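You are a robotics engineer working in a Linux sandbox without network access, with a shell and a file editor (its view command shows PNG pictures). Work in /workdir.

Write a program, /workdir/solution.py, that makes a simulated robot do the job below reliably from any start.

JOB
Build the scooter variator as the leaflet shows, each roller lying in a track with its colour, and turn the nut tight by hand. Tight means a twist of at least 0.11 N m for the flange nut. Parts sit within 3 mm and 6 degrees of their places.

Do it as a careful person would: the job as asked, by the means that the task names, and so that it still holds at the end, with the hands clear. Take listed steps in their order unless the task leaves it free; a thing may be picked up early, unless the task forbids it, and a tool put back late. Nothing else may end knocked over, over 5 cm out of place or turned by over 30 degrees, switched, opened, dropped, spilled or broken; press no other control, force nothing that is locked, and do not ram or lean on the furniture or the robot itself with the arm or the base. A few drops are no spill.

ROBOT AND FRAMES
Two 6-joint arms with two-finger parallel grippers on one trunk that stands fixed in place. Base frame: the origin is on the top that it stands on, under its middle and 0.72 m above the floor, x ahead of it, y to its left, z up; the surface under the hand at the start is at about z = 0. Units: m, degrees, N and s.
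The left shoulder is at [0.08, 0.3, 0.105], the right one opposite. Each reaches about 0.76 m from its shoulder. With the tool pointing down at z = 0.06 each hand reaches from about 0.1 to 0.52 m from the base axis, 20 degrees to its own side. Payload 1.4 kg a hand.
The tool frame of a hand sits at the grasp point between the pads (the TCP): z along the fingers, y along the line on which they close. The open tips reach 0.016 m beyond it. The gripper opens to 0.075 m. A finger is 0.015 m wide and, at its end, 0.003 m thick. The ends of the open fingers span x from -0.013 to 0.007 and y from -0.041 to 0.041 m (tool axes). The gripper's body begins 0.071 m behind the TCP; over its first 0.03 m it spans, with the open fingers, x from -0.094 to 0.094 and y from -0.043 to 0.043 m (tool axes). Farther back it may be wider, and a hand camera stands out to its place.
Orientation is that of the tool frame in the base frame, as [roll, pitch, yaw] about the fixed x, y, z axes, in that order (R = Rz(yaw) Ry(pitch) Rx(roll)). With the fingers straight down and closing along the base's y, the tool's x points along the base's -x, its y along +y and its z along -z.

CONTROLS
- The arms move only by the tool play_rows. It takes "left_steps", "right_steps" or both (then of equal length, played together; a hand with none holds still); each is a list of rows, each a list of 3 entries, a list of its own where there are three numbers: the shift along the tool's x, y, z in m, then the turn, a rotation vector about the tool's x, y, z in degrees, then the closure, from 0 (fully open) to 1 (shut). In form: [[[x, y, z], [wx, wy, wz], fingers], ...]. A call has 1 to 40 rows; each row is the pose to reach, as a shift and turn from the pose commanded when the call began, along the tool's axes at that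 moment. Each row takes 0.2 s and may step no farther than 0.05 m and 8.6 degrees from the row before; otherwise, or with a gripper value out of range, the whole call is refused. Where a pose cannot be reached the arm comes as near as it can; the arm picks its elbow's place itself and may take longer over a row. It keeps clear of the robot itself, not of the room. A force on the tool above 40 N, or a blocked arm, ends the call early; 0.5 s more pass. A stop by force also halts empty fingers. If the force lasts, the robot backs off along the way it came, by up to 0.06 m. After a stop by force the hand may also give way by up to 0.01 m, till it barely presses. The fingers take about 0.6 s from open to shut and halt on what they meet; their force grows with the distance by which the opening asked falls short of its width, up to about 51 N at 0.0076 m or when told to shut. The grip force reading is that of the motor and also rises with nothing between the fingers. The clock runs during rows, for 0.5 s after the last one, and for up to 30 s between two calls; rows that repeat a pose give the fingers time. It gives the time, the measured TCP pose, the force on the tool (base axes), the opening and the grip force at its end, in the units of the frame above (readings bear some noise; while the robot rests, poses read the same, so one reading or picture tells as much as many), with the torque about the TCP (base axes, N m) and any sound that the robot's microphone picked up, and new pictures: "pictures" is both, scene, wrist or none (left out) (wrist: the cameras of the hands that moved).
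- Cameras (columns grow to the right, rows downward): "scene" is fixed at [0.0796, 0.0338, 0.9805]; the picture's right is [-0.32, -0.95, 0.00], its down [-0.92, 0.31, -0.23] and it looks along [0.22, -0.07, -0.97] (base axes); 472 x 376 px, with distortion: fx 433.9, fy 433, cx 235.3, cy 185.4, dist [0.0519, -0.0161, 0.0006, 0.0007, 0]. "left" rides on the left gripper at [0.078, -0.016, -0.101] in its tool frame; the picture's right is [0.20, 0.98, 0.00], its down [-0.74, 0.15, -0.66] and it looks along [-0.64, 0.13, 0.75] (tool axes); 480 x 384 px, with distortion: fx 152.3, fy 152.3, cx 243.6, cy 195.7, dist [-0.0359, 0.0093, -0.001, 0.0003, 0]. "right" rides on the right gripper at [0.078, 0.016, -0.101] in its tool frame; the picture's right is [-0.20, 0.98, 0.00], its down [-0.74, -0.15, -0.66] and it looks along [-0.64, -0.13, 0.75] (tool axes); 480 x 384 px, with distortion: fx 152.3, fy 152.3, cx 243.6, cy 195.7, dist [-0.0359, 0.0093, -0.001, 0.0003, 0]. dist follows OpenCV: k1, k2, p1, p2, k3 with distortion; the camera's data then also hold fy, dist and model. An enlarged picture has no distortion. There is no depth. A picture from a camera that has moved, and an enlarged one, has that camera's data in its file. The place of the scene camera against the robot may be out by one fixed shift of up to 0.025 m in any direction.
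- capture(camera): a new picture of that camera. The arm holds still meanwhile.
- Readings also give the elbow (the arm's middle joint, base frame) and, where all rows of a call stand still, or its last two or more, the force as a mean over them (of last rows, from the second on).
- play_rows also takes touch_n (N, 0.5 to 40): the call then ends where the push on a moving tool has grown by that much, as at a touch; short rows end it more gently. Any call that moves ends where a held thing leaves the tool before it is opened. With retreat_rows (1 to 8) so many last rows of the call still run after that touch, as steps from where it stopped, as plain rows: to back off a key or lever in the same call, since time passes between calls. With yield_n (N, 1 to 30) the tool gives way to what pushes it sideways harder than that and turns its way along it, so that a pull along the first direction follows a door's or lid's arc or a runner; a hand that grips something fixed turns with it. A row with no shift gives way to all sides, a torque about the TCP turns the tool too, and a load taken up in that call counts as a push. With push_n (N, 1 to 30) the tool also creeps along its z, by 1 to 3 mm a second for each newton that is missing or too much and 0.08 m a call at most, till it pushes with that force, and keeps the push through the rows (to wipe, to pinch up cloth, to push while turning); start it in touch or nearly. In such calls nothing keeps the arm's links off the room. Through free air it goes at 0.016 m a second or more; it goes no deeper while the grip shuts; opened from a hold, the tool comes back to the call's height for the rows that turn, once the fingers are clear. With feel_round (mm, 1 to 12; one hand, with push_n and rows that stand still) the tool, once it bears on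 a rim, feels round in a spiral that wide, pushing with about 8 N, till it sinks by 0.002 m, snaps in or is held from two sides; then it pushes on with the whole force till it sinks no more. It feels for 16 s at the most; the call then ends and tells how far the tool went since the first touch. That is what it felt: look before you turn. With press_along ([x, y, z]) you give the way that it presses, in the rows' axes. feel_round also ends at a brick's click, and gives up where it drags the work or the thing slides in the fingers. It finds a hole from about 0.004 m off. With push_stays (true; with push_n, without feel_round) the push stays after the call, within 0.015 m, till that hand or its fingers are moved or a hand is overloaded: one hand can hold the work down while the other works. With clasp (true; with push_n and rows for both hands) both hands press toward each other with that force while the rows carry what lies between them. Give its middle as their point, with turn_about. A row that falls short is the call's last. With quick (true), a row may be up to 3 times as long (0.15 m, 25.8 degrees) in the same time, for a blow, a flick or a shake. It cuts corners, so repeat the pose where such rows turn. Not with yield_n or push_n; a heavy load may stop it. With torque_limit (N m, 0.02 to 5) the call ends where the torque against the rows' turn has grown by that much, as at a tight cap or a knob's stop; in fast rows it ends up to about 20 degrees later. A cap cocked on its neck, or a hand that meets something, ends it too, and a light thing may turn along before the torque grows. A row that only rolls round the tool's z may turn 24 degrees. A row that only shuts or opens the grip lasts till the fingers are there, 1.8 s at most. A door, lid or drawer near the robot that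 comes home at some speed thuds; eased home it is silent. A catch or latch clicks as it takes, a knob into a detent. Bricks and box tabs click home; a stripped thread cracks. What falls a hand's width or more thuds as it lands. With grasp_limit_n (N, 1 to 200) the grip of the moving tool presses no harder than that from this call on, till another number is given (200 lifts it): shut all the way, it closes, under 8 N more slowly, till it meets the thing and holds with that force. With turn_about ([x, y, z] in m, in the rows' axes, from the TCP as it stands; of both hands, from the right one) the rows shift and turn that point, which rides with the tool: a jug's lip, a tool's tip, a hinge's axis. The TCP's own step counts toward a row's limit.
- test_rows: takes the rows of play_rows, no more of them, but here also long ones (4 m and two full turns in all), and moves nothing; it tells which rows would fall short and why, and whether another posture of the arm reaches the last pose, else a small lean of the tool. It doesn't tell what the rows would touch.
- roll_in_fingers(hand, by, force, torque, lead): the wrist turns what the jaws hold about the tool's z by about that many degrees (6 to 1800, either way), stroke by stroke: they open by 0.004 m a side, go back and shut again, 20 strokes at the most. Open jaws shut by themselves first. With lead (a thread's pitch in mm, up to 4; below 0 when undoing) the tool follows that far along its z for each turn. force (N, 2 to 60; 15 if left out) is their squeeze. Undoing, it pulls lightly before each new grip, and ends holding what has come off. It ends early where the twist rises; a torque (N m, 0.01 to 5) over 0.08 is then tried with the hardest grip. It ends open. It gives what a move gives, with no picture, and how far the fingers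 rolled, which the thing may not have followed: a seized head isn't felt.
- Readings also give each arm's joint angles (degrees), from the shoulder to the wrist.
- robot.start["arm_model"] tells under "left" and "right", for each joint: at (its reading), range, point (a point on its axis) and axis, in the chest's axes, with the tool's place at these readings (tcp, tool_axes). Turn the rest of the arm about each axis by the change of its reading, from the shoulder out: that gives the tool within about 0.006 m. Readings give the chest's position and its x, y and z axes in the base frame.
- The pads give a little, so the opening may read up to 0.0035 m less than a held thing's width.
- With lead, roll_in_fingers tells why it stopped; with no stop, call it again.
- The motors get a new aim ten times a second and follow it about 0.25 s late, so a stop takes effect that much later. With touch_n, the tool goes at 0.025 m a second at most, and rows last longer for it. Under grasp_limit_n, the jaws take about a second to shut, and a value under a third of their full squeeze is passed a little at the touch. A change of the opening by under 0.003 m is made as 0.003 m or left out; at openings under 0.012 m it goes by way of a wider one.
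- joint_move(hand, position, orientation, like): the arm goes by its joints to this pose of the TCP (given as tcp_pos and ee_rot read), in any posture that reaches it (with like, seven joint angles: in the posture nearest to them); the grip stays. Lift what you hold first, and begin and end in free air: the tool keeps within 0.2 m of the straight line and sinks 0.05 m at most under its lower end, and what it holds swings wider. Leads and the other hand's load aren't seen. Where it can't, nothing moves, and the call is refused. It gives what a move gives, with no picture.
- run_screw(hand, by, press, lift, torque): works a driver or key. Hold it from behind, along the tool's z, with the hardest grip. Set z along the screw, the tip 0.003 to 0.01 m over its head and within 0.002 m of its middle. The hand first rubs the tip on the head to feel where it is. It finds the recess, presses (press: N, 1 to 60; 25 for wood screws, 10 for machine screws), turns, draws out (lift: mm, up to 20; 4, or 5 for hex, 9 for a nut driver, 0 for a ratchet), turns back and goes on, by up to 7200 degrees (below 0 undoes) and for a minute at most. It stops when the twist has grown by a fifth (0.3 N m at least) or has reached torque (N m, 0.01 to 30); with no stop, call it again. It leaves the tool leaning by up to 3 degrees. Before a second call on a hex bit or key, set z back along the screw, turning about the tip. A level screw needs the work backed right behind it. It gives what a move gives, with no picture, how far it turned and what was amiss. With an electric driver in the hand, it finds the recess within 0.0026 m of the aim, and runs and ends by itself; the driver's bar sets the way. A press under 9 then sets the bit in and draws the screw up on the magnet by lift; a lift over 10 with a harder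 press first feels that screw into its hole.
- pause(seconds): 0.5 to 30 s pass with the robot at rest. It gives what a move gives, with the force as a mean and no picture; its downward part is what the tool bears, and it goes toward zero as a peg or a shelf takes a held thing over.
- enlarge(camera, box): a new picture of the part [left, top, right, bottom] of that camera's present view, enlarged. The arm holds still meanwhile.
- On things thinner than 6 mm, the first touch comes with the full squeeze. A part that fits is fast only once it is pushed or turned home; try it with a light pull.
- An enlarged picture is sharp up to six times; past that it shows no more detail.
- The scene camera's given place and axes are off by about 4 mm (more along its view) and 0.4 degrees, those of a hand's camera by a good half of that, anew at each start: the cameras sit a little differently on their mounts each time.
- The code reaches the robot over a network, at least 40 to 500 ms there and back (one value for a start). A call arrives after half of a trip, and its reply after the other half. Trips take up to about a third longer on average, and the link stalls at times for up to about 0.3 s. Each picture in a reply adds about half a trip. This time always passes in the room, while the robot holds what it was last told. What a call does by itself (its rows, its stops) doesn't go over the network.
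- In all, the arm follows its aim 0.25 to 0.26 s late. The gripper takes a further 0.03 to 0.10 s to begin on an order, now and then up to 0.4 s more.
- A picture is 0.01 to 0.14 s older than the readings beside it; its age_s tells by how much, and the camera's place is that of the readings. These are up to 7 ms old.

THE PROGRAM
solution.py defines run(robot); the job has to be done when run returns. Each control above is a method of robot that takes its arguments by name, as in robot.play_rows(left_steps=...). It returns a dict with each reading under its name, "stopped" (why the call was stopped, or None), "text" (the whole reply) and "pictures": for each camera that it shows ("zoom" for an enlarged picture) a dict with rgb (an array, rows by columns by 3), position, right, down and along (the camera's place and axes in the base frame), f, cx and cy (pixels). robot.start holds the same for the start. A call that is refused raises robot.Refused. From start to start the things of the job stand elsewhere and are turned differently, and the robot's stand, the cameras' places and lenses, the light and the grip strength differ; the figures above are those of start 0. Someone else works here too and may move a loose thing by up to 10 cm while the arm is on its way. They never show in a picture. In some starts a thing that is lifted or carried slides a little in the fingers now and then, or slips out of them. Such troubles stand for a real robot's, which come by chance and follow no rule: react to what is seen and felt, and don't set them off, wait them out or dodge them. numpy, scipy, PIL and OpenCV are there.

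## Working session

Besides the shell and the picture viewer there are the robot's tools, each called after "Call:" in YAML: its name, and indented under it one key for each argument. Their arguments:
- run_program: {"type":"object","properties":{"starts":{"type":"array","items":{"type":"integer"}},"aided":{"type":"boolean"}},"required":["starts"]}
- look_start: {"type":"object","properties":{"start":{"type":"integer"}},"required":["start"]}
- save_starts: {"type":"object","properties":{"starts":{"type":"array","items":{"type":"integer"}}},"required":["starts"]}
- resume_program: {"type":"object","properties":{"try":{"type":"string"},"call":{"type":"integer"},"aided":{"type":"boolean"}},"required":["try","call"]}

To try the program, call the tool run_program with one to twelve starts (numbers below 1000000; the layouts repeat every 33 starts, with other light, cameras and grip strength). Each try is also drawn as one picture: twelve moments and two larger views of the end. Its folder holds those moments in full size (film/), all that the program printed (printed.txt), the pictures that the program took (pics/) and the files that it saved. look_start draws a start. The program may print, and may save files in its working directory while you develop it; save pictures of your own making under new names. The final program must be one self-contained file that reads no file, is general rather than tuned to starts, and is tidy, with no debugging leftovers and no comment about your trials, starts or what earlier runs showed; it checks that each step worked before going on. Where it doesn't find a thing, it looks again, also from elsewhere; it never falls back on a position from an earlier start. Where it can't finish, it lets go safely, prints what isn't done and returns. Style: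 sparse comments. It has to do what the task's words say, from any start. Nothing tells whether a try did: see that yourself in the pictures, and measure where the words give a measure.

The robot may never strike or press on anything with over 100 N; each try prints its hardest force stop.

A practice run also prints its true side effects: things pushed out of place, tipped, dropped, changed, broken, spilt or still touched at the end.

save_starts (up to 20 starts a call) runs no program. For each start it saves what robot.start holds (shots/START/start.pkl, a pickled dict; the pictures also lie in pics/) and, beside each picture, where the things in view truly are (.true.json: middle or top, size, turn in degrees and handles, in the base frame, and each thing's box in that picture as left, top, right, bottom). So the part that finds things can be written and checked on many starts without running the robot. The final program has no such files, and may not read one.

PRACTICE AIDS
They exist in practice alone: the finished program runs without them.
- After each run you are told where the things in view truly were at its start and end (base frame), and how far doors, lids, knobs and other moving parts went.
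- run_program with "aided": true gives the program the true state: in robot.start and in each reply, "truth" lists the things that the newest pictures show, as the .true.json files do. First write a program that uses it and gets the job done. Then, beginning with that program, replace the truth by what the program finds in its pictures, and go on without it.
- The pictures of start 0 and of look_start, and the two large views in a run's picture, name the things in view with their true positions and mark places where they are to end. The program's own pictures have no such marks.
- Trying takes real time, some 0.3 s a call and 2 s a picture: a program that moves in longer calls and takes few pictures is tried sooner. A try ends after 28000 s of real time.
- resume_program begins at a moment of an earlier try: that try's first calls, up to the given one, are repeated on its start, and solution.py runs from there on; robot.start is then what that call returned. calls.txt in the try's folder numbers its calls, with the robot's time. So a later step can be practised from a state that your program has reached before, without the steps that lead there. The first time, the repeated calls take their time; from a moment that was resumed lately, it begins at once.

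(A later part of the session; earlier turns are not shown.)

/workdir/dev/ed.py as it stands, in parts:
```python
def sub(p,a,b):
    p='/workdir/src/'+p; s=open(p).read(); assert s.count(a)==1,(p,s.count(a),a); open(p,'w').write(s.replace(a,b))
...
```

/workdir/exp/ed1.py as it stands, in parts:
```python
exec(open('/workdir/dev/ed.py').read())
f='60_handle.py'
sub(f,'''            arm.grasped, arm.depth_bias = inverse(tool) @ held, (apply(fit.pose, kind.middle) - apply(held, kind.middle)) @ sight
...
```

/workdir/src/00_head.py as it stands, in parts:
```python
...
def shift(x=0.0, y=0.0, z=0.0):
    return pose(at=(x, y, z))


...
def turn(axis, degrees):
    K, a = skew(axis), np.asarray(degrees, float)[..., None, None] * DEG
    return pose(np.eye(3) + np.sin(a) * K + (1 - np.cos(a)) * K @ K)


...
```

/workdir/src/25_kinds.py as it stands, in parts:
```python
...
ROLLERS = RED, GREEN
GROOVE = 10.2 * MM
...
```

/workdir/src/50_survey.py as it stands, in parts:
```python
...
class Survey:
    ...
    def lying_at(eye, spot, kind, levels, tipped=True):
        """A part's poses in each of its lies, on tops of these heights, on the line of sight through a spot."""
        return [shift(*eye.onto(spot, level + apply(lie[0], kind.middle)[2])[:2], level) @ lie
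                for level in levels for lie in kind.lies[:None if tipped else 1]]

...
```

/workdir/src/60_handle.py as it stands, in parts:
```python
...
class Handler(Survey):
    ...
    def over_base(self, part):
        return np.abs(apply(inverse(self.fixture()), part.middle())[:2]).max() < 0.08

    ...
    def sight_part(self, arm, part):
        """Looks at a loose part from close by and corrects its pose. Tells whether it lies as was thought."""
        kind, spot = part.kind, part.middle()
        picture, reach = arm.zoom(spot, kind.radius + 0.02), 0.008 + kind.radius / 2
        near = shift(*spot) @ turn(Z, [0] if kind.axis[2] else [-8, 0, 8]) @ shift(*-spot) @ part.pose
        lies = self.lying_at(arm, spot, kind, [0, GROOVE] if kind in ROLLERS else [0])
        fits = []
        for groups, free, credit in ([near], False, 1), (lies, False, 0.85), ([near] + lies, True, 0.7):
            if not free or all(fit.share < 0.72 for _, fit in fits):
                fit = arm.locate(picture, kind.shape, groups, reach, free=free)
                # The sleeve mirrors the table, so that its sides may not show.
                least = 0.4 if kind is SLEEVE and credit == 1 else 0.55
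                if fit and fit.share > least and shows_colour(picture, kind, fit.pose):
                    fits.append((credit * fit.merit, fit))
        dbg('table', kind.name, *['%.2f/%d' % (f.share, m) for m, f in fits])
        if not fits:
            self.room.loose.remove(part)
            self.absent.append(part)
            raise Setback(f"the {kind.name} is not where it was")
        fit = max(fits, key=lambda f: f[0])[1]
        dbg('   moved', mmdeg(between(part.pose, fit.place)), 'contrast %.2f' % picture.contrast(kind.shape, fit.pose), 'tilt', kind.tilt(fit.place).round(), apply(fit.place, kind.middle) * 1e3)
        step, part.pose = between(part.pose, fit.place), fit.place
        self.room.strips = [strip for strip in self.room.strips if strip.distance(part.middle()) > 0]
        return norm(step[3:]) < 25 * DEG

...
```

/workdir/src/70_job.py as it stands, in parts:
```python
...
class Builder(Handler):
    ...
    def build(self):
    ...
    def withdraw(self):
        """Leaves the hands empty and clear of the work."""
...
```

```bash
cd /workdir && cat exp/turned.py; cat mk.sh; cat mkr.sh; cat dev/clean.py; cat dev/ed.py; grep -v "^fit " runs/078_start608/log.txt | grep -n "SETBACK\|^table \|moved\|^plan\|rummage\|NOT HOME\|^pick\|BLOCKED\|ident" | sed -n '95,150p' | cut -c1-200
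```

```text
# development only: the plate is seated turned, twice; the first time it goes unchecked
_line, _insert, _inspect = Builder.line_up, Builder.insert, Builder.inspect
SEATED, SKIP = [0], [1]
def _line2(self, arm, seat, bias):
    if arm.load.kind is PLATE and SEATED[0] < 2: seat = seat @ turn(Z, (3.2, -3)[SEATED[0]])
    return _line(self, arm, seat, bias)
def _insert2(self, arm):
    kind = arm.load.kind; seat = _insert(self, arm)
    if kind is PLATE: SEATED[0] += 1; print('plate seated', SEATED[0], 'call', NCALL[0])
    return seat
def _inspect2(self, kind, seats):
    if kind is PLATE and SKIP[0]:
        SKIP[0] = 0; self.room.built.append(Part(kind, seats[0])); return True
    return _inspect(self, kind, seats)
Builder.line_up, Builder.insert, Builder.inspect = _line2, _insert2, _inspect2
#!/bin/bash
cd /workdir; cat src/*.py dev/wrap.py "$@" > solution.py; python -c "import ast;ast.parse(open('/workdir/solution.py').read())"
#!/bin/bash
# mkr.sh RUN CALL exp.py : exp.py defines go(B, robot)
cd /workdir; (cat src/*.py dev/wrap.py $3; echo; echo "import base64,zlib"; python -c "
import base64,zlib;print('BLOB=zlib.decompress(base64.b64decode(%r))'%base64.b64encode(zlib.compress(open('runs/$1/ck/$2.pkl','rb').read())))"
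echo "def _run(robot): NCALL[0]=$2; go(restore(BLOB,robot),robot)") > solution.py; python -c "import ast;ast.parse(open('/workdir/solution.py').read())"; ls -la solution.py
"""Builds the final file from src without the development lines, and checks it."""
import ast, glob, re, sys, builtins, symtable
parts = [open(p).read().strip('\n') for p in sorted(glob.glob('/workdir/src/*.py'))]
text = '\n\n\n'.join(parts) + '\n'
def isdbg(n): return isinstance(n, ast.Expr) and isinstance(n.value, ast.Call) and getattr(n.value.func, 'id', '') in ('dbg', 'checkpoint')
drop = set()
for n in ast.walk(ast.parse(text)):
    if isdbg(n) or isinstance(n, ast.If) and not n.orelse and all(map(isdbg, n.body)):
        drop |= set(range(n.lineno, n.end_lineno + 1))
text = ''.join(l for i, l in enumerate(text.splitlines(True), 1) if i not in drop)
tree = ast.parse(text)
assert not re.search(r'dbg|checkpoint|mmdeg|NCALL|\bopen\(|truth', text)
assert '\n\n\n\n' not in text
for i, l in enumerate(text.splitlines(), 1):
    if len(l) > 120 or l != l.rstrip(): print('style', i, l)
top = symtable.symtable(text, 'x', 'exec')
defined = {s.get_name() for s in top.get_symbols() if s.is_assigned() or s.is_imported() or s.is_namespace()}
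used = {n.id for n in ast.walk(tree) if isinstance(n, ast.Name) and isinstance(n.ctx, ast.Load)}
print('unused globals', defined - used - {'run'})
def walk(t):
    for s in t.get_symbols():
        if s.is_global() and s.get_name() not in defined and not hasattr(builtins, s.get_name()): print('undefined', t.get_name(), s.get_name())
    for c in t.get_children(): walk(c)
walk(top)
attrs = {n.attr for n in ast.walk(tree) if isinstance(n, ast.Attribute) and isinstance(n.ctx, ast.Load)}
for n in ast.walk(tree):
    if isinstance(n, ast.FunctionDef):
        loads = {m.id for m in ast.walk(n) if isinstance(m, ast.Name) and isinstance(m.ctx, ast.Load)}
        stores = {m.id for m in ast.walk(n) if isinstance(m, ast.Name) and isinstance(m.ctx, ast.Store)} | {a.arg for a in n.args.args}
        if stores - loads - {'_', 'self'}: print('unused locals', n.name, stores - loads - {'_', 'self'})
        if n.name not in used | attrs | {'run', '__init__'}: print('unused function', n.name)
print('unused attributes', {n.attr for n in ast.walk(tree) if isinstance(n, ast.Attribute) and isinstance(n.ctx, ast.Store)} - attrs)
open(sys.argv[1] if len(sys.argv) > 1 else '/workdir/solution.py', 'w').write(text)
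print(len(text.splitlines()), 'lines')
def sub(p,a,b):
    p='/workdir/src/'+p; s=open(p).read(); assert s.count(a)==1,(p,s.count(a),a); open(p,'w').write(s.replace(a,b))
def span(p,a,b,new):
    """replace from marker a up to (not including) marker b"""
    p='/workdir/src/'+p; s=open(p).read(); i=s.index(a); j=s.index(b,i) if b else len(s); open(p,'w').write(s[:i]+new+s[j:])
270:SETBACK the slide piece is not where it was call 671 tip [227.25 199.94 106.61] fixture [285.09 202.87]
273:NOT HOME
282:plan slide piece 4.8 left lean 8.0 tilt 8.0 RELAY [0.14 0.19] 0.0 0.0
283:table slide piece 0.56/17 0.62/20
284:   moved [  -3.61   31.85  -67.69   -4.48   -7.71 -179.4 ] contrast 0.69 tilt 4.0 [246.78 158.03   9.05]
286:SETBACK the slide piece is out of reach call 702 tip [243.03 204.72 107.95] fixture [285.09 202.9 ]
289:NOT HOME
298:plan slide piece 7.0 left lean 10.0 tilt 1.0
299:table slide piece
300:SETBACK the slide piece is not where it was call 733 tip [239.5  198.84 110.19] fixture [285.06 202.92]
303:NOT HOME
312:plan slide piece 4.7 left lean 1.0 tilt 1.0 RELAY [0.14 0.19] 0.0 0.0
313:table slide piece 0.83/33
314:   moved [  0.89  -2.11   0.36 -14.1   -3.37   0.67] contrast 0.96 tilt 15.0 [242.25 199.58  71.08]
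316:plan slide piece 4.1 right lean 22.0 tilt 15.0
317:table slide piece 0.81/40
318:   moved [-0.27  0.09  0.04 -0.05  0.22 -0.84] contrast 0.94 tilt 15.0 [242.49 199.48  71.08]
319:table slide piece 0.85/45
320:   moved [-1.32  0.3   0.15 -0.    0.01 -0.03] contrast 1.00 tilt 15.0 [243.81 199.19  71.08]
321:pick slide piece right short -1.0 [-0.41  0.62  0.75  0.03 -0.04 -0.1 ]
332:NOT HOME
335:plan slide piece 1.4 left lean 0.0 tilt 0.0
336:table slide piece 0.82/63 0.82/54
337:   moved [ 1.86  0.86  0.   -0.   -0.    0.21] contrast 0.92 tilt 0.0 [348.39 323.27   8.5 ]
338:table slide piece 0.88/74 0.88/63
339:   moved [ 0.18 -0.24  0.    0.   -0.   -0.1 ] contrast 0.94 tilt 0.0 [348.67 323.35   8.5 ]
340:pick slide piece left short -0.3 [ 0.31  0.49  0.25  0.12  0.01 -0.13]
352:plan slide piece 7.5 left lean 0.0 tilt 0.0 RELAY [0.32 0.07] 0.0 0.0
353:table slide piece 0.85/72 0.85/61
354:   moved [ 0.71 -1.07  0.    0.    0.    1.25] contrast 1.00 tilt 0.0 [368.12  85.08   8.5 ]
355:table slide piece 0.90/81 0.90/68
356:   moved [ 0.2  -0.27  0.   -0.   -0.   -0.19] contrast 1.00 tilt 0.0 [367.91  85.35   8.5 ]
357:pick slide piece left short -0.3 [ 0.44  0.25  0.26  0.16 -0.25  0.08]
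362:ident left slide piece 0.82 contrast 1.00 tilt 0.0 [320.69  71.74   8.5 ]
364:plan slide piece 6.6 left lean 20.0 tilt 0.0
365:table slide piece 0.87/49 0.87/42
366:   moved [-1.01  1.18  0.    0.   -0.   -0.32] contrast 1.00 tilt 0.0 [319.16  71.43   8.5 ]
367:table slide piece 0.93/60 0.93/51
368:   moved [ 1.38 -0.4  -0.   -0.    0.    0.31] contrast 1.00 tilt 0.0 [320.19  72.44   8.5 ]
369:pick slide piece left short -0.2 [ 0.53 -0.16  0.32 -0.04 -0.37  0.23]
381:plan spacer 1.9 left lean 0.0 tilt 0.0
382:table spacer 0.91/90 0.91/77
383:   moved [ 0.26  0.79  0.    0.    0.   -0.02] contrast 1.00 tilt 0.0 [488.64 205.88   4.  ]
384:table spacer 0.94/96 0.94/82
385:   moved [ 0.05  0.52  0.    0.    0.   -0.02] contrast 1.00 tilt 0.0 [488.69 206.4    4.  ]
386:pick spacer left short -0.2 [-0.28  0.53  0.2   0.22  0.16 -0.19]
398:plan nut 1.2 left lean 0.0 tilt 0.0
399:table nut 0.86/84 0.86/72
400:   moved [ 1.52  1.15 -0.    0.   -0.    0.67] contrast 1.00 tilt 0.0 [358.89  30.97   6.  ]
401:table nut 0.87/85 0.87/72
402:   moved [ 0.95  0.26  0.   -0.    0.   -0.05] contrast 1.00 tilt 0.0 [359.42  31.8    6.  ]
403:pick nut left short 0.1 [ 0.82  0.09 -0.13 -0.41 -0.15 -0.2 ]
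```

```bash
cd /workdir && python - <<'E'
exec(open('dev/ed.py').read())
sub('60_handle.py', """        near = shift(*spot) @ turn(Z, [0] if kind.axis[2] else [-8, 0, 8]) @ shift(*-spot) @ part.pose
        lies = self.lying_at(arm, spot, kind, [0, GROOVE] if kind in ROLLERS else [0])
        fits = []
""", """        centred = shift(*-spot) @ part.pose
        near = shift(*spot) @ turn(Z, [0] if kind.axis[2] else [-8, 0, 8]) @ centred
        if self.over_base(part):
            lies = [shift(*spot) @ turn(axis, [-20, -10, 10, 20]) @ centred for axis in (X, Y)]
        else:
            lies = self.lying_at(arm, spot, kind, [0, GROOVE] if kind in ROLLERS else [0])
        fits = []
""")
E
ls runs/078_start608/ck | sort -n | tr '\n' ' '; cat dev/wrap.py | head -80; ls exp
```

```text
90.pkl 110.pkl 153.pkl 170.pkl 188.pkl 204.pkl 223.pkl 239.pkl 267.pkl 284.pkl 301.pkl 320.pkl 336.pkl 353.pkl 374.pkl 390.pkl 425.pkl 440.pkl 542.pkl 547.pkl 573.pkl 578.pkl 604.pkl 635.pkl 640.pkl 666.pkl 697.pkl 702.pkl 728.pkl 759.pkl 764.pkl 783.pkl 823.pkl 839.pkl 870.pkl 887.pkl 902.pkl 918.pkl 944.pkl 961.pkl 988.pkl 1005.pkl 1037.pkl 

# ======== development only
import pickle, time, os
np.set_printoptions(precision=2, suppress=True, linewidth=170)
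_Fit = Fit.__init__
FITS = []
def _overlay(pic, shape, T, bl, label):
    if isinstance(pic, View): pic, T, bl = pic.picture, pic.seen @ T, pic.blockers
    P, N = pic.outline(shape, T, bl)
    im = ((pic.rgb / 255).clip(0, 1) ** .7 * 255).astype(np.uint8)
    if len(P):
        uv = pic.project(apply(T, P)); _, o, w = pic.match(shape, T, bl, 1.5)
        for p, oo, ww in zip(uv, o, w):
            cv2.circle(im, tuple(np.round(p * 16).astype(int)), 9, (255, 255, 0) if ww > .1 and abs(oo) < 1 else (255, 0, 255), -1, cv2.LINE_AA, 4)
    im = np.ascontiguousarray(im[::-1, ::-1]); cv2.putText(im, label, (3, 14), 0, .5, (255, 255, 255), 1)
    return im
def _init(self, pictures, shape, start, prior, covariance, blockers=(), reach=6):
    _Fit(self, pictures, shape, start, prior, covariance, blockers, reach)
    name = next((k.name for k in STOCK if k.shape is shape), 'fixture' if shape is FIXTURE else 'other')
    self.n = len(FITS); FITS.append(name)
    os.makedirs('fits', exist_ok=True)
    cv2.imwrite(f'fits/{self.n:03d}.jpg', _overlay(pictures[0], shape, self.pose, blockers, f'{self.n} {name} {self.share:.2f} {self.count}')[..., ::-1])
    LOG.append(f'fit {self.n} {name} share {self.share:.2f} n {self.count} moved {between(prior, self.pose) * np.r_[[1e3] * 3, [1 / DEG] * 3]}')
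Fit.__init__ = _init
class _Log(list):
    def append(self, s):
        with open('log.txt', 'a') as f: f.write(s + '\n')
LOG = _Log()
def dbg(*a): LOG.append(' '.join(str(x) for x in a))
def mmdeg(s): return np.asarray(s) * np.r_[[1e3] * 3, [1 / DEG] * 3]
NCALL = [0]
class _P(pickle.Pickler):
    def persistent_id(self, o):
        if isinstance(o, _Robot): return 'robot'
        if isinstance(o, Kind): return o.name
        if isinstance(o, (Chart, Picture)) and getattr(o, 'keep', 0) == 0 and isinstance(o, Chart): return 'none'
    def reducer_override(self, o):
        if type(o).__name__ in globals() and type(o) is globals()[type(o).__name__] and hasattr(o, '__dict__') and not isinstance(o, (type, Rotation)):
            d = {k: v for k, v in o.__dict__.items() if k not in ('wide', 'channels', 'rgb', 'slopes')}
            return dict, ({'__cls': type(o).__name__},), None, None, iter(d.items())
        return NotImplemented
def restore(blob, robot):
    import io
    class U(pickle.Unpickler):
        def persistent_load(self, n): return robot if n == 'robot' else None if n == 'none' else next(k for k in STOCK if k.name == n)
    memo = {}
    def back(o):
        if isinstance(o, dict) and '__cls' in o:
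            if id(o) not in memo:
                memo[id(o)] = n = object.__new__(globals()[o['__cls']]); n.__dict__.update({k: back(v) for k, v in o.items() if k != '__cls'})
            return memo[id(o)]
        if isinstance(o, (list, tuple)):
            if id(o) not in memo: memo[id(o)] = type(o)(back(v) for v in o)
            return memo[id(o)]
        return o
    raw = U(io.BytesIO(blob)).load()
    return back(raw)
def checkpoint(builder):
    os.makedirs('ck', exist_ok=True)
    with open(f'ck/{NCALL[0]}.pkl', 'wb') as f: _P(f).dump(builder)
    dbg('CHECK calls', NCALL[0], 'built', len(builder.room.built), 'cpu', round(time.process_time()))
class _Robot:
    def __init__(self, robot): self._r = robot; self.start = robot.start; self.Refused = robot.Refused
    def __getattr__(self, name):
        f = getattr(self._r, name)
        def call(**k):
            r = f(**k); NCALL[0] += 1
            if r.get('stopped') or 'sound' in str(list(r)) or name == 'roll_in_fingers': dbg('CALL', NCALL[0], name, r.get('stopped'), '|', r['text'][:200 + 900 * (name == 'roll_in_fingers')].replace('\n', ' '), [(a, b) for a, b in r.items() if 'sound' in a])
            return r
        return call
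_run = run
def run(robot):
    try: _run(_Robot(robot))
    except Exception as e:
        import traceback; dbg(traceback.format_exc()); print('FAILED', repr(e)); robot.pause(seconds=3); robot.capture(camera='scene')
a1.py
a2.py
a3.py
begin_only.py
can.py
cast.py
d1.py
d2.py
drop.py
drop1.py
drop2.py
e1.py
e2.py
e3.py
e4.py
e5.py
e6.py
e7.py
e8.py
ed1.py
feas.py
fixtures.pkl
idn.py
k1.py
lay.py
n1.py
n2.py
nb1.py
ov.py
piece.py
reach.py
rum.py
sc.pkl
sc.py
sc2.py
sc3.py
sc4.py
sc5.py
st.py
tr.py
tr2.py
tr3.py
turned.py
x_cross.py
```

```bash
cd /workdir && cat > exp/goon.py <<'E'
def go(B, robot):
    try:
        B.build(); print('built')
    except Trouble as t:
        print('Stopped', t)
    B.withdraw()
E
./mkr.sh 078_start608 542 exp/goon.py; head -3 runs/078_start608/calls.txt; sed -n '540,546p' runs/078_start608/calls.txt | cut -c1-150
```

```text
-rw-r--r-- 1 agent agent 148365 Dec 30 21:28 solution.py
1 0.8 s joint_move
2 3.5 s play_rows
3 5.9 s play_rows
540 571.0 s enlarge
541 571.4 s enlarge
542 571.9 s enlarge
543 573.2 s play_rows
544 580.2 s play_rows
545 580.9 s joint_move
546 583.3 s play_rows
```

Call:
resume_program:
  try: "078_start608"
  call: 542

```text
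start 608: the program ran to its end; ended at 4766 s after 2707 calls; force stops 2, the hardest at 58 N; side effects: none; picture: runs/079_start608/film.png
truly, at the start (base frame, m): long steel sleeve middle [0.172, -0.179, 0.019], turned -80.0 degrees; red roller middle [0.188, 0.482, 0.019], turned 179.0 degrees; red roller middle [0.187, 0.427, 0.019], turned 179.0 degrees; red roller middle [0.186, 0.372, 0.019], turned 179.0 degrees; green roller middle [0.428, 0.497, 0.019], turned 169.0 degrees; green roller middle [0.417, 0.443, 0.019], turned 169.0 degrees; green roller middle [0.406, 0.389, 0.019], turned 169.0 degrees; notched ramp plate middle [0.393, -0.138, 0.006], turned 107.0 degrees; white slide piece middle [0.36, 0.318, 0.009], turned 67.0 degrees; white slide piece middle [0.187, 0.097, 0.009], turned 152.0 degrees; white slide piece middle [0.377, 0.081, 0.009], turned -180.0 degrees; short black spacer middle [0.498, 0.2, 0.004], turned -96.0 degrees; flange nut middle [0.366, 0.027, 0.006], turned -169.0 degrees; grooved roller strip middle [0.187, 0.427, 0.006], turned -91.0 degrees; grooved roller strip middle [0.417, 0.443, 0.006], turned -101.0 degrees
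truly, at the end (base frame, m): notched ramp plate middle [0.295, 0.2, 0.068], turned 149.0 degrees; white slide piece middle [0.316, 0.236, 0.067], turned 60.0 degrees; white slide piece middle [0.297, 0.341, 0.009], turned -156.0 degrees; white slide piece middle [0.253, 0.2, 0.067], turned 180.0 degrees; short black spacer middle [0.498, 0.2, 0.004], turned -96.0 degrees; flange nut middle [0.366, 0.027, 0.006], turned -169.0 degrees; grooved roller strip middle [0.187, 0.427, 0.006], turned -91.0 degrees; grooved roller strip middle [0.417, 0.443, 0.006], turned -101.0 degrees
Setback: the left arm was stopped in row 5 (left hand): the force on the tool passed its limit at 42 N (the readings are from after the stop); the commanded pose is now the measured one
Setback: the left arm was stopped in row 4 (left hand): the force on the tool passed its limit at 58 N (the readings are from after the stop); the commanded pose is now the measured one
Setback: the slide piece slipped
Setback: the slide piece is not where it was
Setback: no slide piece is to be seen
Setback: no slide piece is to be seen
Setback: no slide piece is to be seen
Setback: no slide piece is to be seen
Setback: no slide piece is to be seen
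Setback: no slide piece is to be seen
Setback: no slide piece is to be seen
Setback: no slide piece is to be seen
Setback: no slide piece is to be seen
Setback: no slide piece is to be seen
Setback: no slide piece is to be seen
Setback: no slide piece is to be seen
Setback: no slide piece is to be seen
Setback: no slide piece is to be seen
Setback: no slide piece is to be seen
Setback: no slide piece is to be seen
Setback: no slide piece is to be seen
Setback: no slide piece is to be seen
Setback: no slide piece is to be seen
Setback: no slide piece is to be seen
Setback: no slide piece is to be seen
Setback: no slide piece is to be seen
Stopped no slide piece is to be seen
```

```bash
cd /workdir && grep -v "^fit " runs/079_start608/log.txt | cut -c1-220 | head -120
```

```text
CHECK calls 542 built 8 cpu 1
plan slide piece 2.0 left lean 8.0 tilt 8.0
table slide piece 0.56/16 0.83/47
   moved [ -0.24  -4.78  -0.73 -27.67  -1.29  -0.93] contrast 1.00 tilt 20.0 [243.25 199.64  69.65]
CHECK calls 547 built 8 cpu 1
plan slide piece 5.9 left lean 22.0 tilt 20.0
table slide piece 0.89/80 0.78/51
   moved [-0.08 -1.73 -0.63  0.01 -0.28  0.78] contrast 0.98 tilt 20.0 [243.35 201.48  69.65]
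CHECK calls 550 built 8 cpu 2
plan slide piece 13.1 left lean 30.0 tilt 20.0 RELAY [0.14 0.13] 10.0 40.0
table slide piece 0.86/62 0.67/30
   moved [ 1.13  1.06  0.36 -0.01  0.14 -0.38] contrast 0.52 tilt 20.0 [242.22 200.34  69.65]
CHECK calls 553 built 8 cpu 4
plan slide piece 5.9 left lean 22.0 tilt 20.0
table slide piece 0.90/81 0.78/51
   moved [-1.28 -0.33 -0.1   0.01 -0.22  0.6 ] contrast 0.98 tilt 20.0 [243.53 200.71  69.65]
CHECK calls 556 built 8 cpu 5
plan slide piece 7.3 left lean 20.0 tilt 20.0 RELAY [0.14 0.13] 0.0 40.0
table slide piece 0.83/50 0.83/43
   moved [ 0.47  0.02 -0.   -0.01  0.19 -0.52] contrast 0.69 tilt 20.0 [243.03 200.68  69.65]
table slide piece 0.93/53 0.85/39
   moved [ 1.04  0.8   0.27  0.02 -0.45  1.23] contrast 0.98 tilt 20.0 [242.07 199.83  69.65]
CHECK calls 561 built 8 cpu 7
plan slide piece 5.9 left lean 22.0 tilt 20.0
table slide piece 0.88/77 0.72/40
   moved [-1.45 -1.11 -0.37 -0.02  0.41 -1.14] contrast 0.94 tilt 20.0 [243.42 201.05  69.65]
CHECK calls 564 built 8 cpu 8
plan slide piece 9.2 left lean 20.0 tilt 20.0 RELAY [0.14 0.13] 0.0 40.0
table slide piece 0.87/55 0.84/43
   moved [ 0.44  0.31  0.1  -0.    0.08 -0.22] contrast 0.75 tilt 20.0 [242.97 200.71  69.65]
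table slide piece 0.95/54 0.86/40
   moved [ 1.17  0.88  0.3   0.02 -0.47  1.29] contrast 0.98 tilt 20.0 [241.88 199.78  69.65]
CHECK calls 569 built 8 cpu 10
plan slide piece 5.9 left lean 22.0 tilt 20.0
table slide piece 0.85/72 0.71/39
   moved [-1.66 -0.96 -0.32 -0.02  0.35 -0.95] contrast 0.94 tilt 20.0 [243.45 200.84  69.65]
CHECK calls 572 built 8 cpu 11
plan slide piece 7.9 left lean 20.0 tilt 20.0 RELAY [0.14 0.13] 0.0 40.0
table slide piece 0.83/50 0.86/45
   moved [ 0.96  0.12  0.03  0.01 -0.24  0.67] contrast 0.71 tilt 20.0 [242.54 200.7   69.65]
table slide piece 0.91/51 0.89/43
   moved [ 0.59  0.78  0.27  0.01 -0.15  0.41] contrast 0.98 tilt 20.0 [241.99 199.86  69.65]
CHECK calls 577 built 8 cpu 14
plan slide piece 5.9 left lean 22.0 tilt 20.0
table slide piece 0.86/73 0.72/40
   moved [-1.82 -1.52 -0.52 -0.02  0.44 -1.22] contrast 0.96 tilt 20.0 [243.68 201.52  69.65]
CHECK calls 580 built 8 cpu 14
plan slide piece 14.2 left lean 30.0 tilt 20.0 RELAY [0.14 0.13] 10.0 40.0
table slide piece 0.86/62 0.67/29
   moved [ 1.32  1.17  0.4  -0.    0.   -0.01] contrast 0.52 tilt 20.0 [242.38 200.27  69.65]
CHECK calls 583 built 8 cpu 16
plan slide piece 5.9 left lean 22.0 tilt 20.0
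table slide piece 0.87/76 0.74/45
   moved [-1.34 -0.63 -0.2   0.   -0.06  0.17] contrast 0.98 tilt 20.0 [243.73 200.96  69.65]
CHECK calls 586 built 8 cpu 17
plan slide piece 8.4 left lean 20.0 tilt 20.0 RELAY [0.14 0.13] 0.0 40.0
table slide piece 0.80/46 0.95/46
   moved [ 1.14  3.02  0.67 10.02 -0.41  0.84] contrast 0.65 tilt 10.0 [242.67 199.3   69.65]
CHECK calls 589 built 8 cpu 19
plan slide piece 2.6 left lean 10.0 tilt 10.0
table slide piece 0.93/73
   moved [ -0.21  -3.26  -0.18 -10.02   0.7   -1.19] contrast 0.98 tilt 20.0 [242.7  201.11  69.65]
CHECK calls 592 built 8 cpu 20
plan slide piece 6.7 left lean 22.0 tilt 20.0
table slide piece 0.90/81 0.77/48
   moved [-1.15 -0.26 -0.08  0.   -0.1   0.27] contrast 0.98 tilt 20.0 [243.87 201.4   69.65]
CHECK calls 595 built 8 cpu 20
plan slide piece 12.4 left lean 30.0 tilt 20.0 RELAY [0.14 0.13] 10.0 40.0
table slide piece 0.86/61 0.69/32
   moved [ 1.48  1.27  0.44 -0.    0.05 -0.14] contrast 0.52 tilt 20.0 [242.4  200.03  69.65]
CHECK calls 598 built 8 cpu 22
plan slide piece 5.9 left lean 22.0 tilt 20.0
table slide piece 0.86/74 0.75/45
   moved [-1.14 -0.55 -0.18  0.01 -0.2   0.55] contrast 0.98 tilt 20.0 [243.56 200.62  69.65]
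CHECK calls 601 built 8 cpu 23
plan slide piece 7.1 left lean 20.0 tilt 20.0 RELAY [0.14 0.13] 0.0 40.0
table slide piece 0.88/54 0.86/45
   moved [ 0.99  0.1   0.02  0.   -0.06  0.16] contrast 0.60 tilt 20.0 [242.58 200.5   69.65]
table slide piece 0.85/45 0.87/41
   moved [ 0.04  0.67  0.24 -0.01  0.29 -0.79] contrast 0.98 tilt 20.0 [242.53 199.78  69.65]
pick slide piece left short 0.3 [ 0.36 -0.09 -0.21  0.28 -0.01  0.14]
load slide piece 0.86 62 raw [-1.19 -0.17  0.58 -0.05  3.08 -0.48] w 15.2
CALL 617 play_rows stopped in row 5 (left hand): the force on the tool passed its limit at 42 N (the readings are from after the stop); the commanded pose is now the measured one | clock: 707.1 left_tcp_pos: [0.2498, 0.2
SETBACK the left arm was stopped in row 5 (left hand): the force on the tool passed its limit at 42 N (the readings are from after the stop); the commanded pose is now the measured one call 618 tip [241.19 199.03  69.32]
CALL 619 play_rows stopped in row 4 (left hand): the force on the tool passed its limit at 58 N (the readings are from after the stop); the commanded pose is now the measured one | clock: 712.5 left_tcp_pos: [0.2591, 0.2
SETBACK the left arm was stopped in row 4 (left hand): the force on the tool passed its limit at 58 N (the readings are from after the stop); the commanded pose is now the measured one call 620 tip [249.55 200.87  81.18]
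SETBACK the slide piece slipped call 621 tip [278.42  60.1   61.53] fixture [285.18 202.6 ]
seated slide piece 0.27 30 [-1.14  0.19 -0.3  -3.34  5.68 -2.97] [20.52 35.92 57.4 ] tilt 6.6
seated slide piece 0.5 31 [ -1.26   0.23  -7.18 -10.28   8.14   2.31] [-41.24  -0.23  50.52] tilt 13.1
seated slide piece 0.16 15 [-1.3  -0.26 -5.14 -1.03 15.89  0.87] [ 20.38 -35.81  52.56] tilt 15.9
seated slide piece 0.31 34 [-0.43 -0.13 -1.92  3.8   8.75 -0.79] [21.15 36.37 55.78] tilt 9.5
seated slide piece 0.13 14 [-0.17  0.25 -5.91  3.95 -3.32 16.04] [-42.33  -0.25  51.79] tilt 5.1
seated slide piece 0.38 59 [ 1.85  1.46  1.85  4.28 -6.36 -2.37] [ 23.44 -37.68  59.55] tilt 7.7
seated slide piece 0.21 34 [ 1.55  2.57 12.79  5.7  -4.65 -0.54] [19.8  39.44 70.49] tilt 7.4
seated slide piece 0.21 31 [ 0.27  0.35  4.08  4.96  0.6  -0.36] [-42.77  -0.35  61.78] tilt 5.0
seated slide piece 0.23 21 [-0.84 -0.14 -8.15 -1.62 -5.2  -2.28] [ 20.7  -36.15  49.55] tilt 5.4
rummage 0.75 563 [266.17 233.34  73.49] 178.1795536256107
CHECK calls 668 built 8 cpu 77
plan slide piece 28.3 left lean 48.0 tilt 178.0 RELAY [0.29 0.35] 90.0 40.0
table slide piece 0.79/48 0.61/13
   moved [ 0.13 -0.71  0.02  0.01  0.01  0.35] contrast 1.00 tilt 178.0 [266.22 234.07  73.49]
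table slide piece 0.77/39 0.66/17
   moved [ 0.26  3.62 -0.1  -0.   -0.   -0.05] contrast 0.98 tilt 178.0 [266.9  230.5   73.49]
pick slide piece left short -0.2 [-0.12  0.    0.31  0.08  0.19  0.14]
load slide piece 0.7 53 raw [ 1.4  -0.03 -2.19  0.82  0.03 -0.89] w 13.3
load slide piece 0.64 49 raw [ 1.96 -0.15 -2.94  0.8   0.24 -1.09] w 13.3
CHECK calls 685 built 8 cpu 81
load slide piece 0.96 73 raw [ 1.48 -0.07 -1.61 -0.05  2.98  0.63] w 13.3
ident left slide piece 0.67 contrast 1.00 tilt 0.0 [285.5  344.46   8.5 ]
CHECK calls 698 built 8 cpu 82
plan slide piece 1.4 left lean 0.0 tilt 0.0
table slide piece
SETBACK the slide piece is not where it was call 701 tip [285.6  344.11  47.56] fixture [284.97 202.97]
seated slide piece 0.26 45 [ 0.1   1.49  6.61  5.17  0.15 -0.93] [20.01 37.64 64.31] tilt 5.2
seated slide piece 0.3 26 [-1.6   0.6  -4.8  -2.31  7.39  4.11] [-40.9  -0.6  52.9] tilt 7.7
seated slide piece 0.14 13 [-0.44 -0.03 -5.52 -0.61 -0.79 -1.7 ] [ 21.   -36.44  52.18] tilt 1.0
seated slide piece 0.27 30 [-0.3  -0.05 -1.3   3.65  7.45  0.1 ] [21.15 36.52 56.4 ] tilt 8.3
seated slide piece 0.14 14 [ 0.77  0.61 -6.61 -0.89 -7.07  6.72] [-43.27  -0.61  51.09] tilt 7.1
seated slide piece 0.35 38 [-0.05 -0.27 -1.58 -0.96  0.61 -0.78] [ 20.99 -36.9   56.12] tilt 1.1
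seated slide piece 0.21 35 [ 1.8   3.03 10.1   5.09 -4.77 -0.71] [19.53 39.88 67.8 ] tilt 7.0
```

View /workdir/runs/079_start608/film.png

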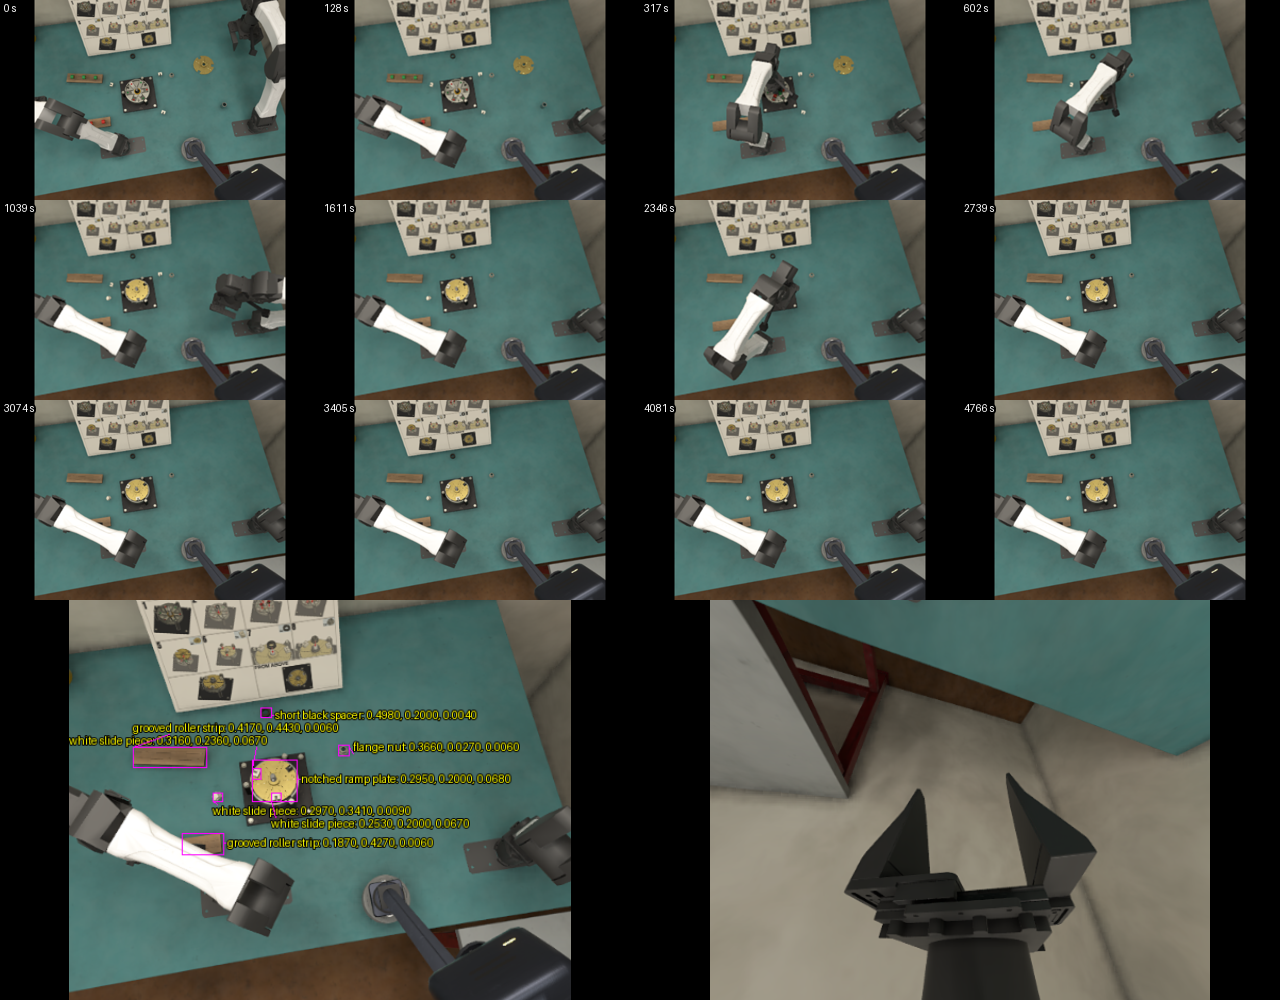

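```bash
cd /workdir && grep -v "^fit " runs/079_start608/log.txt | grep -v "^seated" | cut -c1-220 | sed -n '100,200p'
```

```text
ident left slide piece 0.67 contrast 1.00 tilt 0.0 [285.5  344.46   8.5 ]
CHECK calls 698 built 8 cpu 82
plan slide piece 1.4 left lean 0.0 tilt 0.0
table slide piece
SETBACK the slide piece is not where it was call 701 tip [285.6  344.11  47.56] fixture [284.97 202.97]
rummage 0.30 244 [242.74 191.66  73.86] 93.40610058580094
ident left slide piece 0.53 contrast 1.00 tilt 90.0 [283.88 345.94   7.  ]
CHECK calls 826 built 8 cpu 151
plan slide piece 1.4 left lean 0.0 tilt 0.0
table slide piece 0.87/71 0.87/60
   moved [ 0.24  0.27  0.   -0.    0.    0.09] contrast 0.92 tilt 0.0 [348.33 321.54   8.5 ]
table slide piece 0.89/76 0.89/64
   moved [ 0.37  0.46  0.   -0.    0.   -0.2 ] contrast 0.94 tilt 0.0 [348.04 322.06   8.5 ]
pick slide piece left short -0.7 [-0.22  0.65  0.69  0.04 -0.12 -0.19]
load slide piece 0.92 90 raw [-1.52  0.15  1.43  0.19 -0.87  0.17] w 17.0
load slide piece 0.94 92 raw [-0.61  0.18  1.08  0.21 -0.34  0.19] w 17.0
CHECK calls 842 built 8 cpu 154
load slide piece 0.89 87 raw [-0.81  0.24  1.41  0.11 -0.22  0.19] w 17.0
aim slide piece [ 0.6  -0.99 -6.22] [-0.13 -0.2  -0.05] [ -5.  -1.  20.  68.   1. -64.]
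load slide piece 0.86 84 raw [-0.73  0.22  1.28  0.12 -0.12  0.21] w 17.0
aim slide piece [-0.21 -0.26 -0.51] [-0.01 -0.14 -0.05] [ -5.  -1.  21.  67.   1. -64.]
entered slide piece -0.4 [-0.55 -0.17 -6.1 ] [-0.02  0.28 -4.58]
lowered slide piece 0.7 [-0.42  0.81  2.31] [-0.27  0.48 21.29]
CHECK calls 874 built 9 cpu 156
plan slide piece 1.5 left lean 0.0 tilt 0.0
table slide piece 0.83/69 0.83/58
   moved [ 1.29 -0.69  0.   -0.    0.    1.19] contrast 1.00 tilt 0.0 [367.54  84.69   8.5 ]
table slide piece 0.91/83 0.91/70
   moved [-0.43 -1.02  0.   -0.    0.   -0.13] contrast 1.00 tilt 0.0 [367.95  85.73   8.5 ]
pick slide piece left short 0.3 [ 0.25  0.35 -0.29  0.06 -0.27  0.03]
load slide piece 0.83 91 raw [-1.28  0.04  2.1   0.39 -0.57 -0.03] w 17.0
load slide piece 0.87 95 raw [-0.99  0.22  1.7   0.27 -0.02 -0.13] w 17.0
CHECK calls 891 built 9 cpu 158
load slide piece 0.84 93 raw [-0.68  0.14  1.33  0.45  0.24  0.02] w 17.0
aim slide piece [ 0.56  0.24 -7.12] [0.14 0.12 0.29] [-24.  -5.  24.  69.   0. -23.]
load slide piece 0.88 98 raw [-0.64  0.12  1.27  0.46  0.21  0.06] w 17.0
aim slide piece [ 0.2  -0.61 -0.59] [ 0.18 -0.   -0.08] [-24.  -5.  25.  67.   0. -23.]
entered slide piece 0.1 [ 0.5   0.17 -6.56] [ 0.36  0.38 -5.45]
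lowered slide piece 1.0 [0.08 0.83 1.96] [ 0.04  0.62 21.15]
CHECK calls 922 built 10 cpu 161
SETBACK no slide piece is to be seen call 922 tip [240.93 202.42  86.25] fixture [284.67 202.97]
rummage 0.32 177 [242.64 203.86  71.88] 18.538448265172157
ident left slide piece 0.54 contrast 1.00 tilt 90.0 [283.82 345.23   7.  ]
CHECK calls 1038 built 10 cpu 232
SETBACK no slide piece is to be seen call 1038 tip [213.55 371.89 185.56] fixture [284.48 203.14]
ident scene slide piece 0.52 contrast 0.83 tilt 90.0 [285.31 341.1    9.03]
rummage 0.39 286 [245.02 184.7   73.56] 85.16867985921645
ident left slide piece 0.52 contrast 1.00 tilt 90.0 [284.52 344.82   7.  ]
CHECK calls 1151 built 10 cpu 295
SETBACK no slide piece is to be seen call 1151 tip [212.14 371.83 184.54] fixture [284.42 203.27]
rummage 0.30 174 [242.57 204.17  72.02] 19.907501318428707
ident left slide piece 0.52 contrast 1.00 tilt 90.0 [284.53 344.66   7.  ]
CHECK calls 1266 built 10 cpu 359
SETBACK no slide piece is to be seen call 1266 tip [212.75 371.91 184.9 ] fixture [284.27 203.45]
ident scene slide piece 0.50 contrast 0.77 tilt 90.0 [282.62 340.1    9.03]
rummage 0.40 304 [244.82 185.01  73.91] 85.10726267779545
ident left slide piece 0.52 contrast 1.00 tilt 90.0 [283.76 344.9    7.  ]
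CHECK calls 1379 built 10 cpu 422
SETBACK no slide piece is to be seen call 1379 tip [212.42 372.5  185.36] fixture [284.21 203.54]
ident scene slide piece 0.52 contrast 0.83 tilt 90.0 [284.91 341.52   9.03]
rummage 0.30 172 [242.36 203.82  72.31] 17.75495893802957
ident left slide piece 0.52 contrast 1.00 tilt 90.0 [284.43 345.31   7.  ]
CHECK calls 1493 built 10 cpu 482
SETBACK no slide piece is to be seen call 1493 tip [211.67 373.1  185.06] fixture [284.12 203.67]
rummage 0.27 90 [235.75 203.72  67.47] 89.38377196100755
CHECK calls 1606 built 10 cpu 552
SETBACK no slide piece is to be seen call 1606 tip [211.45 373.23 185.45] fixture [284.04 203.73]
ident scene slide piece 0.52 contrast 0.83 tilt 90.0 [284.67 341.7    9.03]
rummage 0.34 120 [238.72 202.48  68.34] 92.39844185517241
ident left slide piece 0.53 contrast 1.00 tilt 90.0 [283.29 345.82   7.  ]
CHECK calls 1715 built 10 cpu 610
SETBACK no slide piece is to be seen call 1715 tip [212.06 372.66 184.63] fixture [283.99 203.8 ]
rummage 0.34 201 [242.28 204.59  72.06] 18.050998495349237
ident left slide piece 0.52 contrast 1.00 tilt 90.0 [283.41 345.12   7.  ]
CHECK calls 1823 built 10 cpu 671
SETBACK no slide piece is to be seen call 1823 tip [211.78 372.81 185.82] fixture [283.88 203.94]
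ident scene slide piece 0.53 contrast 0.81 tilt 90.0 [284.41 341.87   9.03]
rummage 0.35 275 [241.82 185.25  74.7 ] 92.95836001454833
ident left slide piece 0.54 contrast 1.00 tilt 90.0 [284.21 345.85   7.  ]
CHECK calls 1936 built 10 cpu 733
SETBACK no slide piece is to be seen call 1936 tip [211.24 372.68 184.79] fixture [283.83 203.99]
rummage 0.32 250 [241.85 185.17  73.61] 93.68959030421132
ident left slide piece 0.54 contrast 1.00 tilt 90.0 [283.41 346.8    7.  ]
CHECK calls 2045 built 10 cpu 797
SETBACK no slide piece is to be seen call 2045 tip [211.29 372.65 184.84] fixture [283.76 204.08]
rummage 0.28 129 [358.28 134.42  13.01] 105.18786516666827
CHECK calls 2155 built 10 cpu 858
SETBACK no slide piece is to be seen call 2155 tip [211.09 373.75 184.82] fixture [283.69 204.14]
rummage 0.39 297 [244.26 185.35  74.03] 85.44484319009713
CHECK calls 2264 built 10 cpu 919
SETBACK no slide piece is to be seen call 2264 tip [211.   372.95 184.65] fixture [283.66 204.19]
rummage 0.32 248 [242.47 184.72  74.69] 98.22369031883292
ident left slide piece 0.52 contrast 1.00 tilt 90.0 [283.29 345.8    7.  ]
CHECK calls 2371 built 10 cpu 977
SETBACK no slide piece is to be seen call 2371 tip [211.45 372.65 184.71] fixture [283.63 204.22]
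rummage 0.37 211 [241.79 204.79  71.93] 18.301318110576805
ident left slide piece 0.53 contrast 1.00 tilt 90.0 [283.22 345.59   7.  ]
CHECK calls 2484 built 10 cpu 1040
SETBACK no slide piece is to be seen call 2484 tip [211.49 373.81 185.3 ] fixture [283.56 204.21]
rummage 0.30 167 [241.77 204.88  72.04] 19.317409589641542
ident left slide piece 0.52 contrast 1.00 tilt 90.0 [283.34 346.47   7.  ]
```

```bash
cd /workdir && grep -n "ident left slide piece 0.67" -B16 -A14 runs/079_start608/log.txt | cut -c1-160 | head -60; ls runs/079_start608/pics | head -5;  ls runs/079_start608/pics | wc -l; cat dev/pics.py
```

```text
320-fit 212 slide piece share 0.86 n 65 moved [-0.22 -0.23  0.02 -0.62  0.66  0.17]
321-fit 213 slide piece share 0.86 n 65 moved [-0.22 -0.23  0.02 -0.62  0.66  0.17]
322-fit 214 slide piece share 0.96 n 73 moved [-0.32 -0.1   0.44  2.99  0.7   0.37]
323-load slide piece 0.96 73 raw [ 1.48 -0.07 -1.61 -0.05  2.98  0.63] w 13.3
324-fit 215 slide piece share 0.67 n 73 moved [-0.25 -0.08  0.92  0.25  0.73 -4.27]
325-fit 216 slide piece share 0.60 n 67 moved [-0.02  0.1   1.02 -0.23 -0.07 -4.67]
326-fit 217 slide piece share 0.49 n 41 moved [ 3.15 -0.16  0.12 -2.26 -0.7   1.59]
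327-fit 218 slide piece share 0.52 n 43 moved [ 4.85  1.66 -0.66  4.41  1.69 -0.22]
328-fit 219 slide piece share 0.41 n 39 moved [-0.06 -0.41 -0.56  0.29  1.96  0.53]
329-fit 220 slide piece share 0.57 n 59 moved [-0.24  0.13  0.66  0.7   0.28 -5.38]
330-fit 221 slide piece share 0.44 n 35 moved [ 1.64  0.44  0.8   4.1   0.17 -0.26]
331-fit 222 slide piece share 0.51 n 41 moved [ 0.65  0.75  0.17  5.52 -1.1   0.03]
332-fit 223 slide piece share 0.41 n 48 moved [ 0.62 -3.49 -0.02  0.89 -0.48  0.45]
333-fit 224 slide piece share 0.51 n 50 moved [-0.39 -1.1  -0.42  0.18  2.59 -1.49]
334-fit 225 slide piece share 0.58 n 83 moved [ 0.41  0.48 -0.22 -1.4  -4.02 -0.63]
335-fit 226 slide piece share 0.53 n 78 moved [-0.61  0.95 -0.09 -1.35  4.56 -0.07]
336:ident left slide piece 0.67 contrast 1.00 tilt 0.0 [285.5  344.46   8.5 ]
337-CHECK calls 698 built 8 cpu 82
338-plan slide piece 1.4 left lean 0.0 tilt 0.0
339-fit 227 slide piece share 0.27 n 49 moved [-1.2  -1.24 -2.87 -1.49 -0.67  6.78]
340-fit 228 slide piece share 0.26 n 46 moved [-0.66 -0.14 -1.2  -0.83 -0.26 -2.56]
341-fit 229 slide piece share 0.30 n 51 moved [ 0.9   0.13 -1.37 -0.47  0.4  -0.44]
342-fit 230 slide piece share 0.28 n 43 moved [ 0.29  0.1  -0.32  0.86 -0.82  0.65]
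343-fit 231 slide piece share 0.37 n 62 moved [ 1.2  -1.52 -0.8  -5.33  0.01 -1.56]
344-fit 232 slide piece share 0.40 n 67 moved [ 1.02  1.39 -0.18  4.74  0.12 -1.57]
345-fit 233 slide piece share 0.33 n 62 moved [ 0.28 -1.    2.09 -0.63 -3.32  2.88]
346-fit 234 slide piece share 0.25 n 46 moved [ 1.48 -0.59  2.9   0.75 -0.69  3.76]
347-fit 235 slide piece share 0.27 n 48 moved [ 3.18  0.66  1.51  0.8   0.26 -1.13]
348-fit 236 slide piece share 0.32 n 58 moved [-0.8  -0.84  0.12 -4.67  0.41 -1.51]
349-fit 237 slide piece share 0.41 n 72 moved [-1.01 -0.59 -0.02 -1.67  4.52 -0.33]
350-fit 238 slide piece share 0.24 n 44 moved [ 1.01  2.04 -0.05 -0.33  1.05  0.51]
1000_zoom.json
1000_zoom.png
1001_zoom.json
1001_zoom.png
1005_zoom.json
3440
import sys, cv2, numpy as np, glob
out, cols, w, run = sys.argv[1], int(sys.argv[2]), int(sys.argv[3]), sys.argv[4]
ims = []
for n in sys.argv[5:]:
    for f in sorted(glob.glob(f'/workdir/runs/{run}/pics/{int(n):03d}_*.png')):
        im = cv2.imread(f)
        if 'scene' not in f: im = np.ascontiguousarray(im[::-1, ::-1])
        im = cv2.resize(im, (w, int(w * .8)), interpolation=cv2.INTER_AREA); im = ((im / 255.) ** .75 * 255).astype(np.uint8)
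        cv2.putText(im, n, (3, 14), 0, .5, (0, 255, 255), 1); ims.append(im)
while len(ims) % cols: ims.append(0 * ims[0])
cv2.imwrite(out, np.vstack([np.hstack(ims[i:i + cols]) for i in range(0, len(ims), cols)]))
```

```bash
cd /workdir && python - <<'E'
import cv2, numpy as np
ims=[cv2.resize(cv2.imread(f'runs/079_start608/fits/{n:03d}.jpg'),(420,336)) for n in (214,215,220,225,227,232,237,238,3)]
cv2.imwrite('view/z.png', np.vstack([np.hstack(ims[i:i+3]) for i in (0,3,6)]))
E
grep -n "def piece_shape" -A32 src/15_models.py
```

```text
131:def piece_shape():
132-    """Its slot opens toward +x."""
133-    def outline(back, front, half, slot, z):
134-        corners = [(back, half), (front, half), (front, slot), (-1.57, slot)]
135-        return np.array([(x, -y, z) for x, y in corners] + [(x, y, z) for x, y in corners[::-1]])
136-
137-    s = Shape(1)
138-    top, chin = outline(-7, 7, 9.03, 2.46, 17), outline(-7, 7, 9.03, 2.46, 7.5)
139-    neck, knee = outline(-5.43, 7, 6.75, 2.46, 7.5), outline(-5.43, 7, 6.75, 2.46, 3.3)
140-    foot = outline(-4.1, 7, 5.15, 3.7, 0)
141-    s.loop(top)
142-    for level in chin, foot:
143-        s.line(*level[5:], *level[:3])
144-    for i in 0, 1, 2, 5, 6, 7:
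145-        s.line(top[i], chin[i])
146-        s.line(neck[i], knee[i], foot[i])
147-    for block in [0, 1, 2, 3], [4, 5, 6, 7], [0, 3, 4, 7]:
148-        s.hull(top[block], chin[block])
149-        s.hull(neck[block], knee[block], foot[block])
150-    return s
151-
152-
153-def nut_shape():
154-    """Two of its flats face along y."""
155-    s = Shape(1)
156-    shoulder, root = polygon(9.85, 6, 10.85), polygon(9.85, 6, 2.45)
157-    for corners in polygon(6.38, 6, 12), shoulder, root:
158-        s.loop(corners)
159-    for a, b in zip(shoulder, root):
160-        s.line(a, b)
161-    s.ring(12, 1.9)
162-    s.ring(6.4, 0)
163-    s.hull(root, shoulder, polygon(8.6, 6, 12))
```

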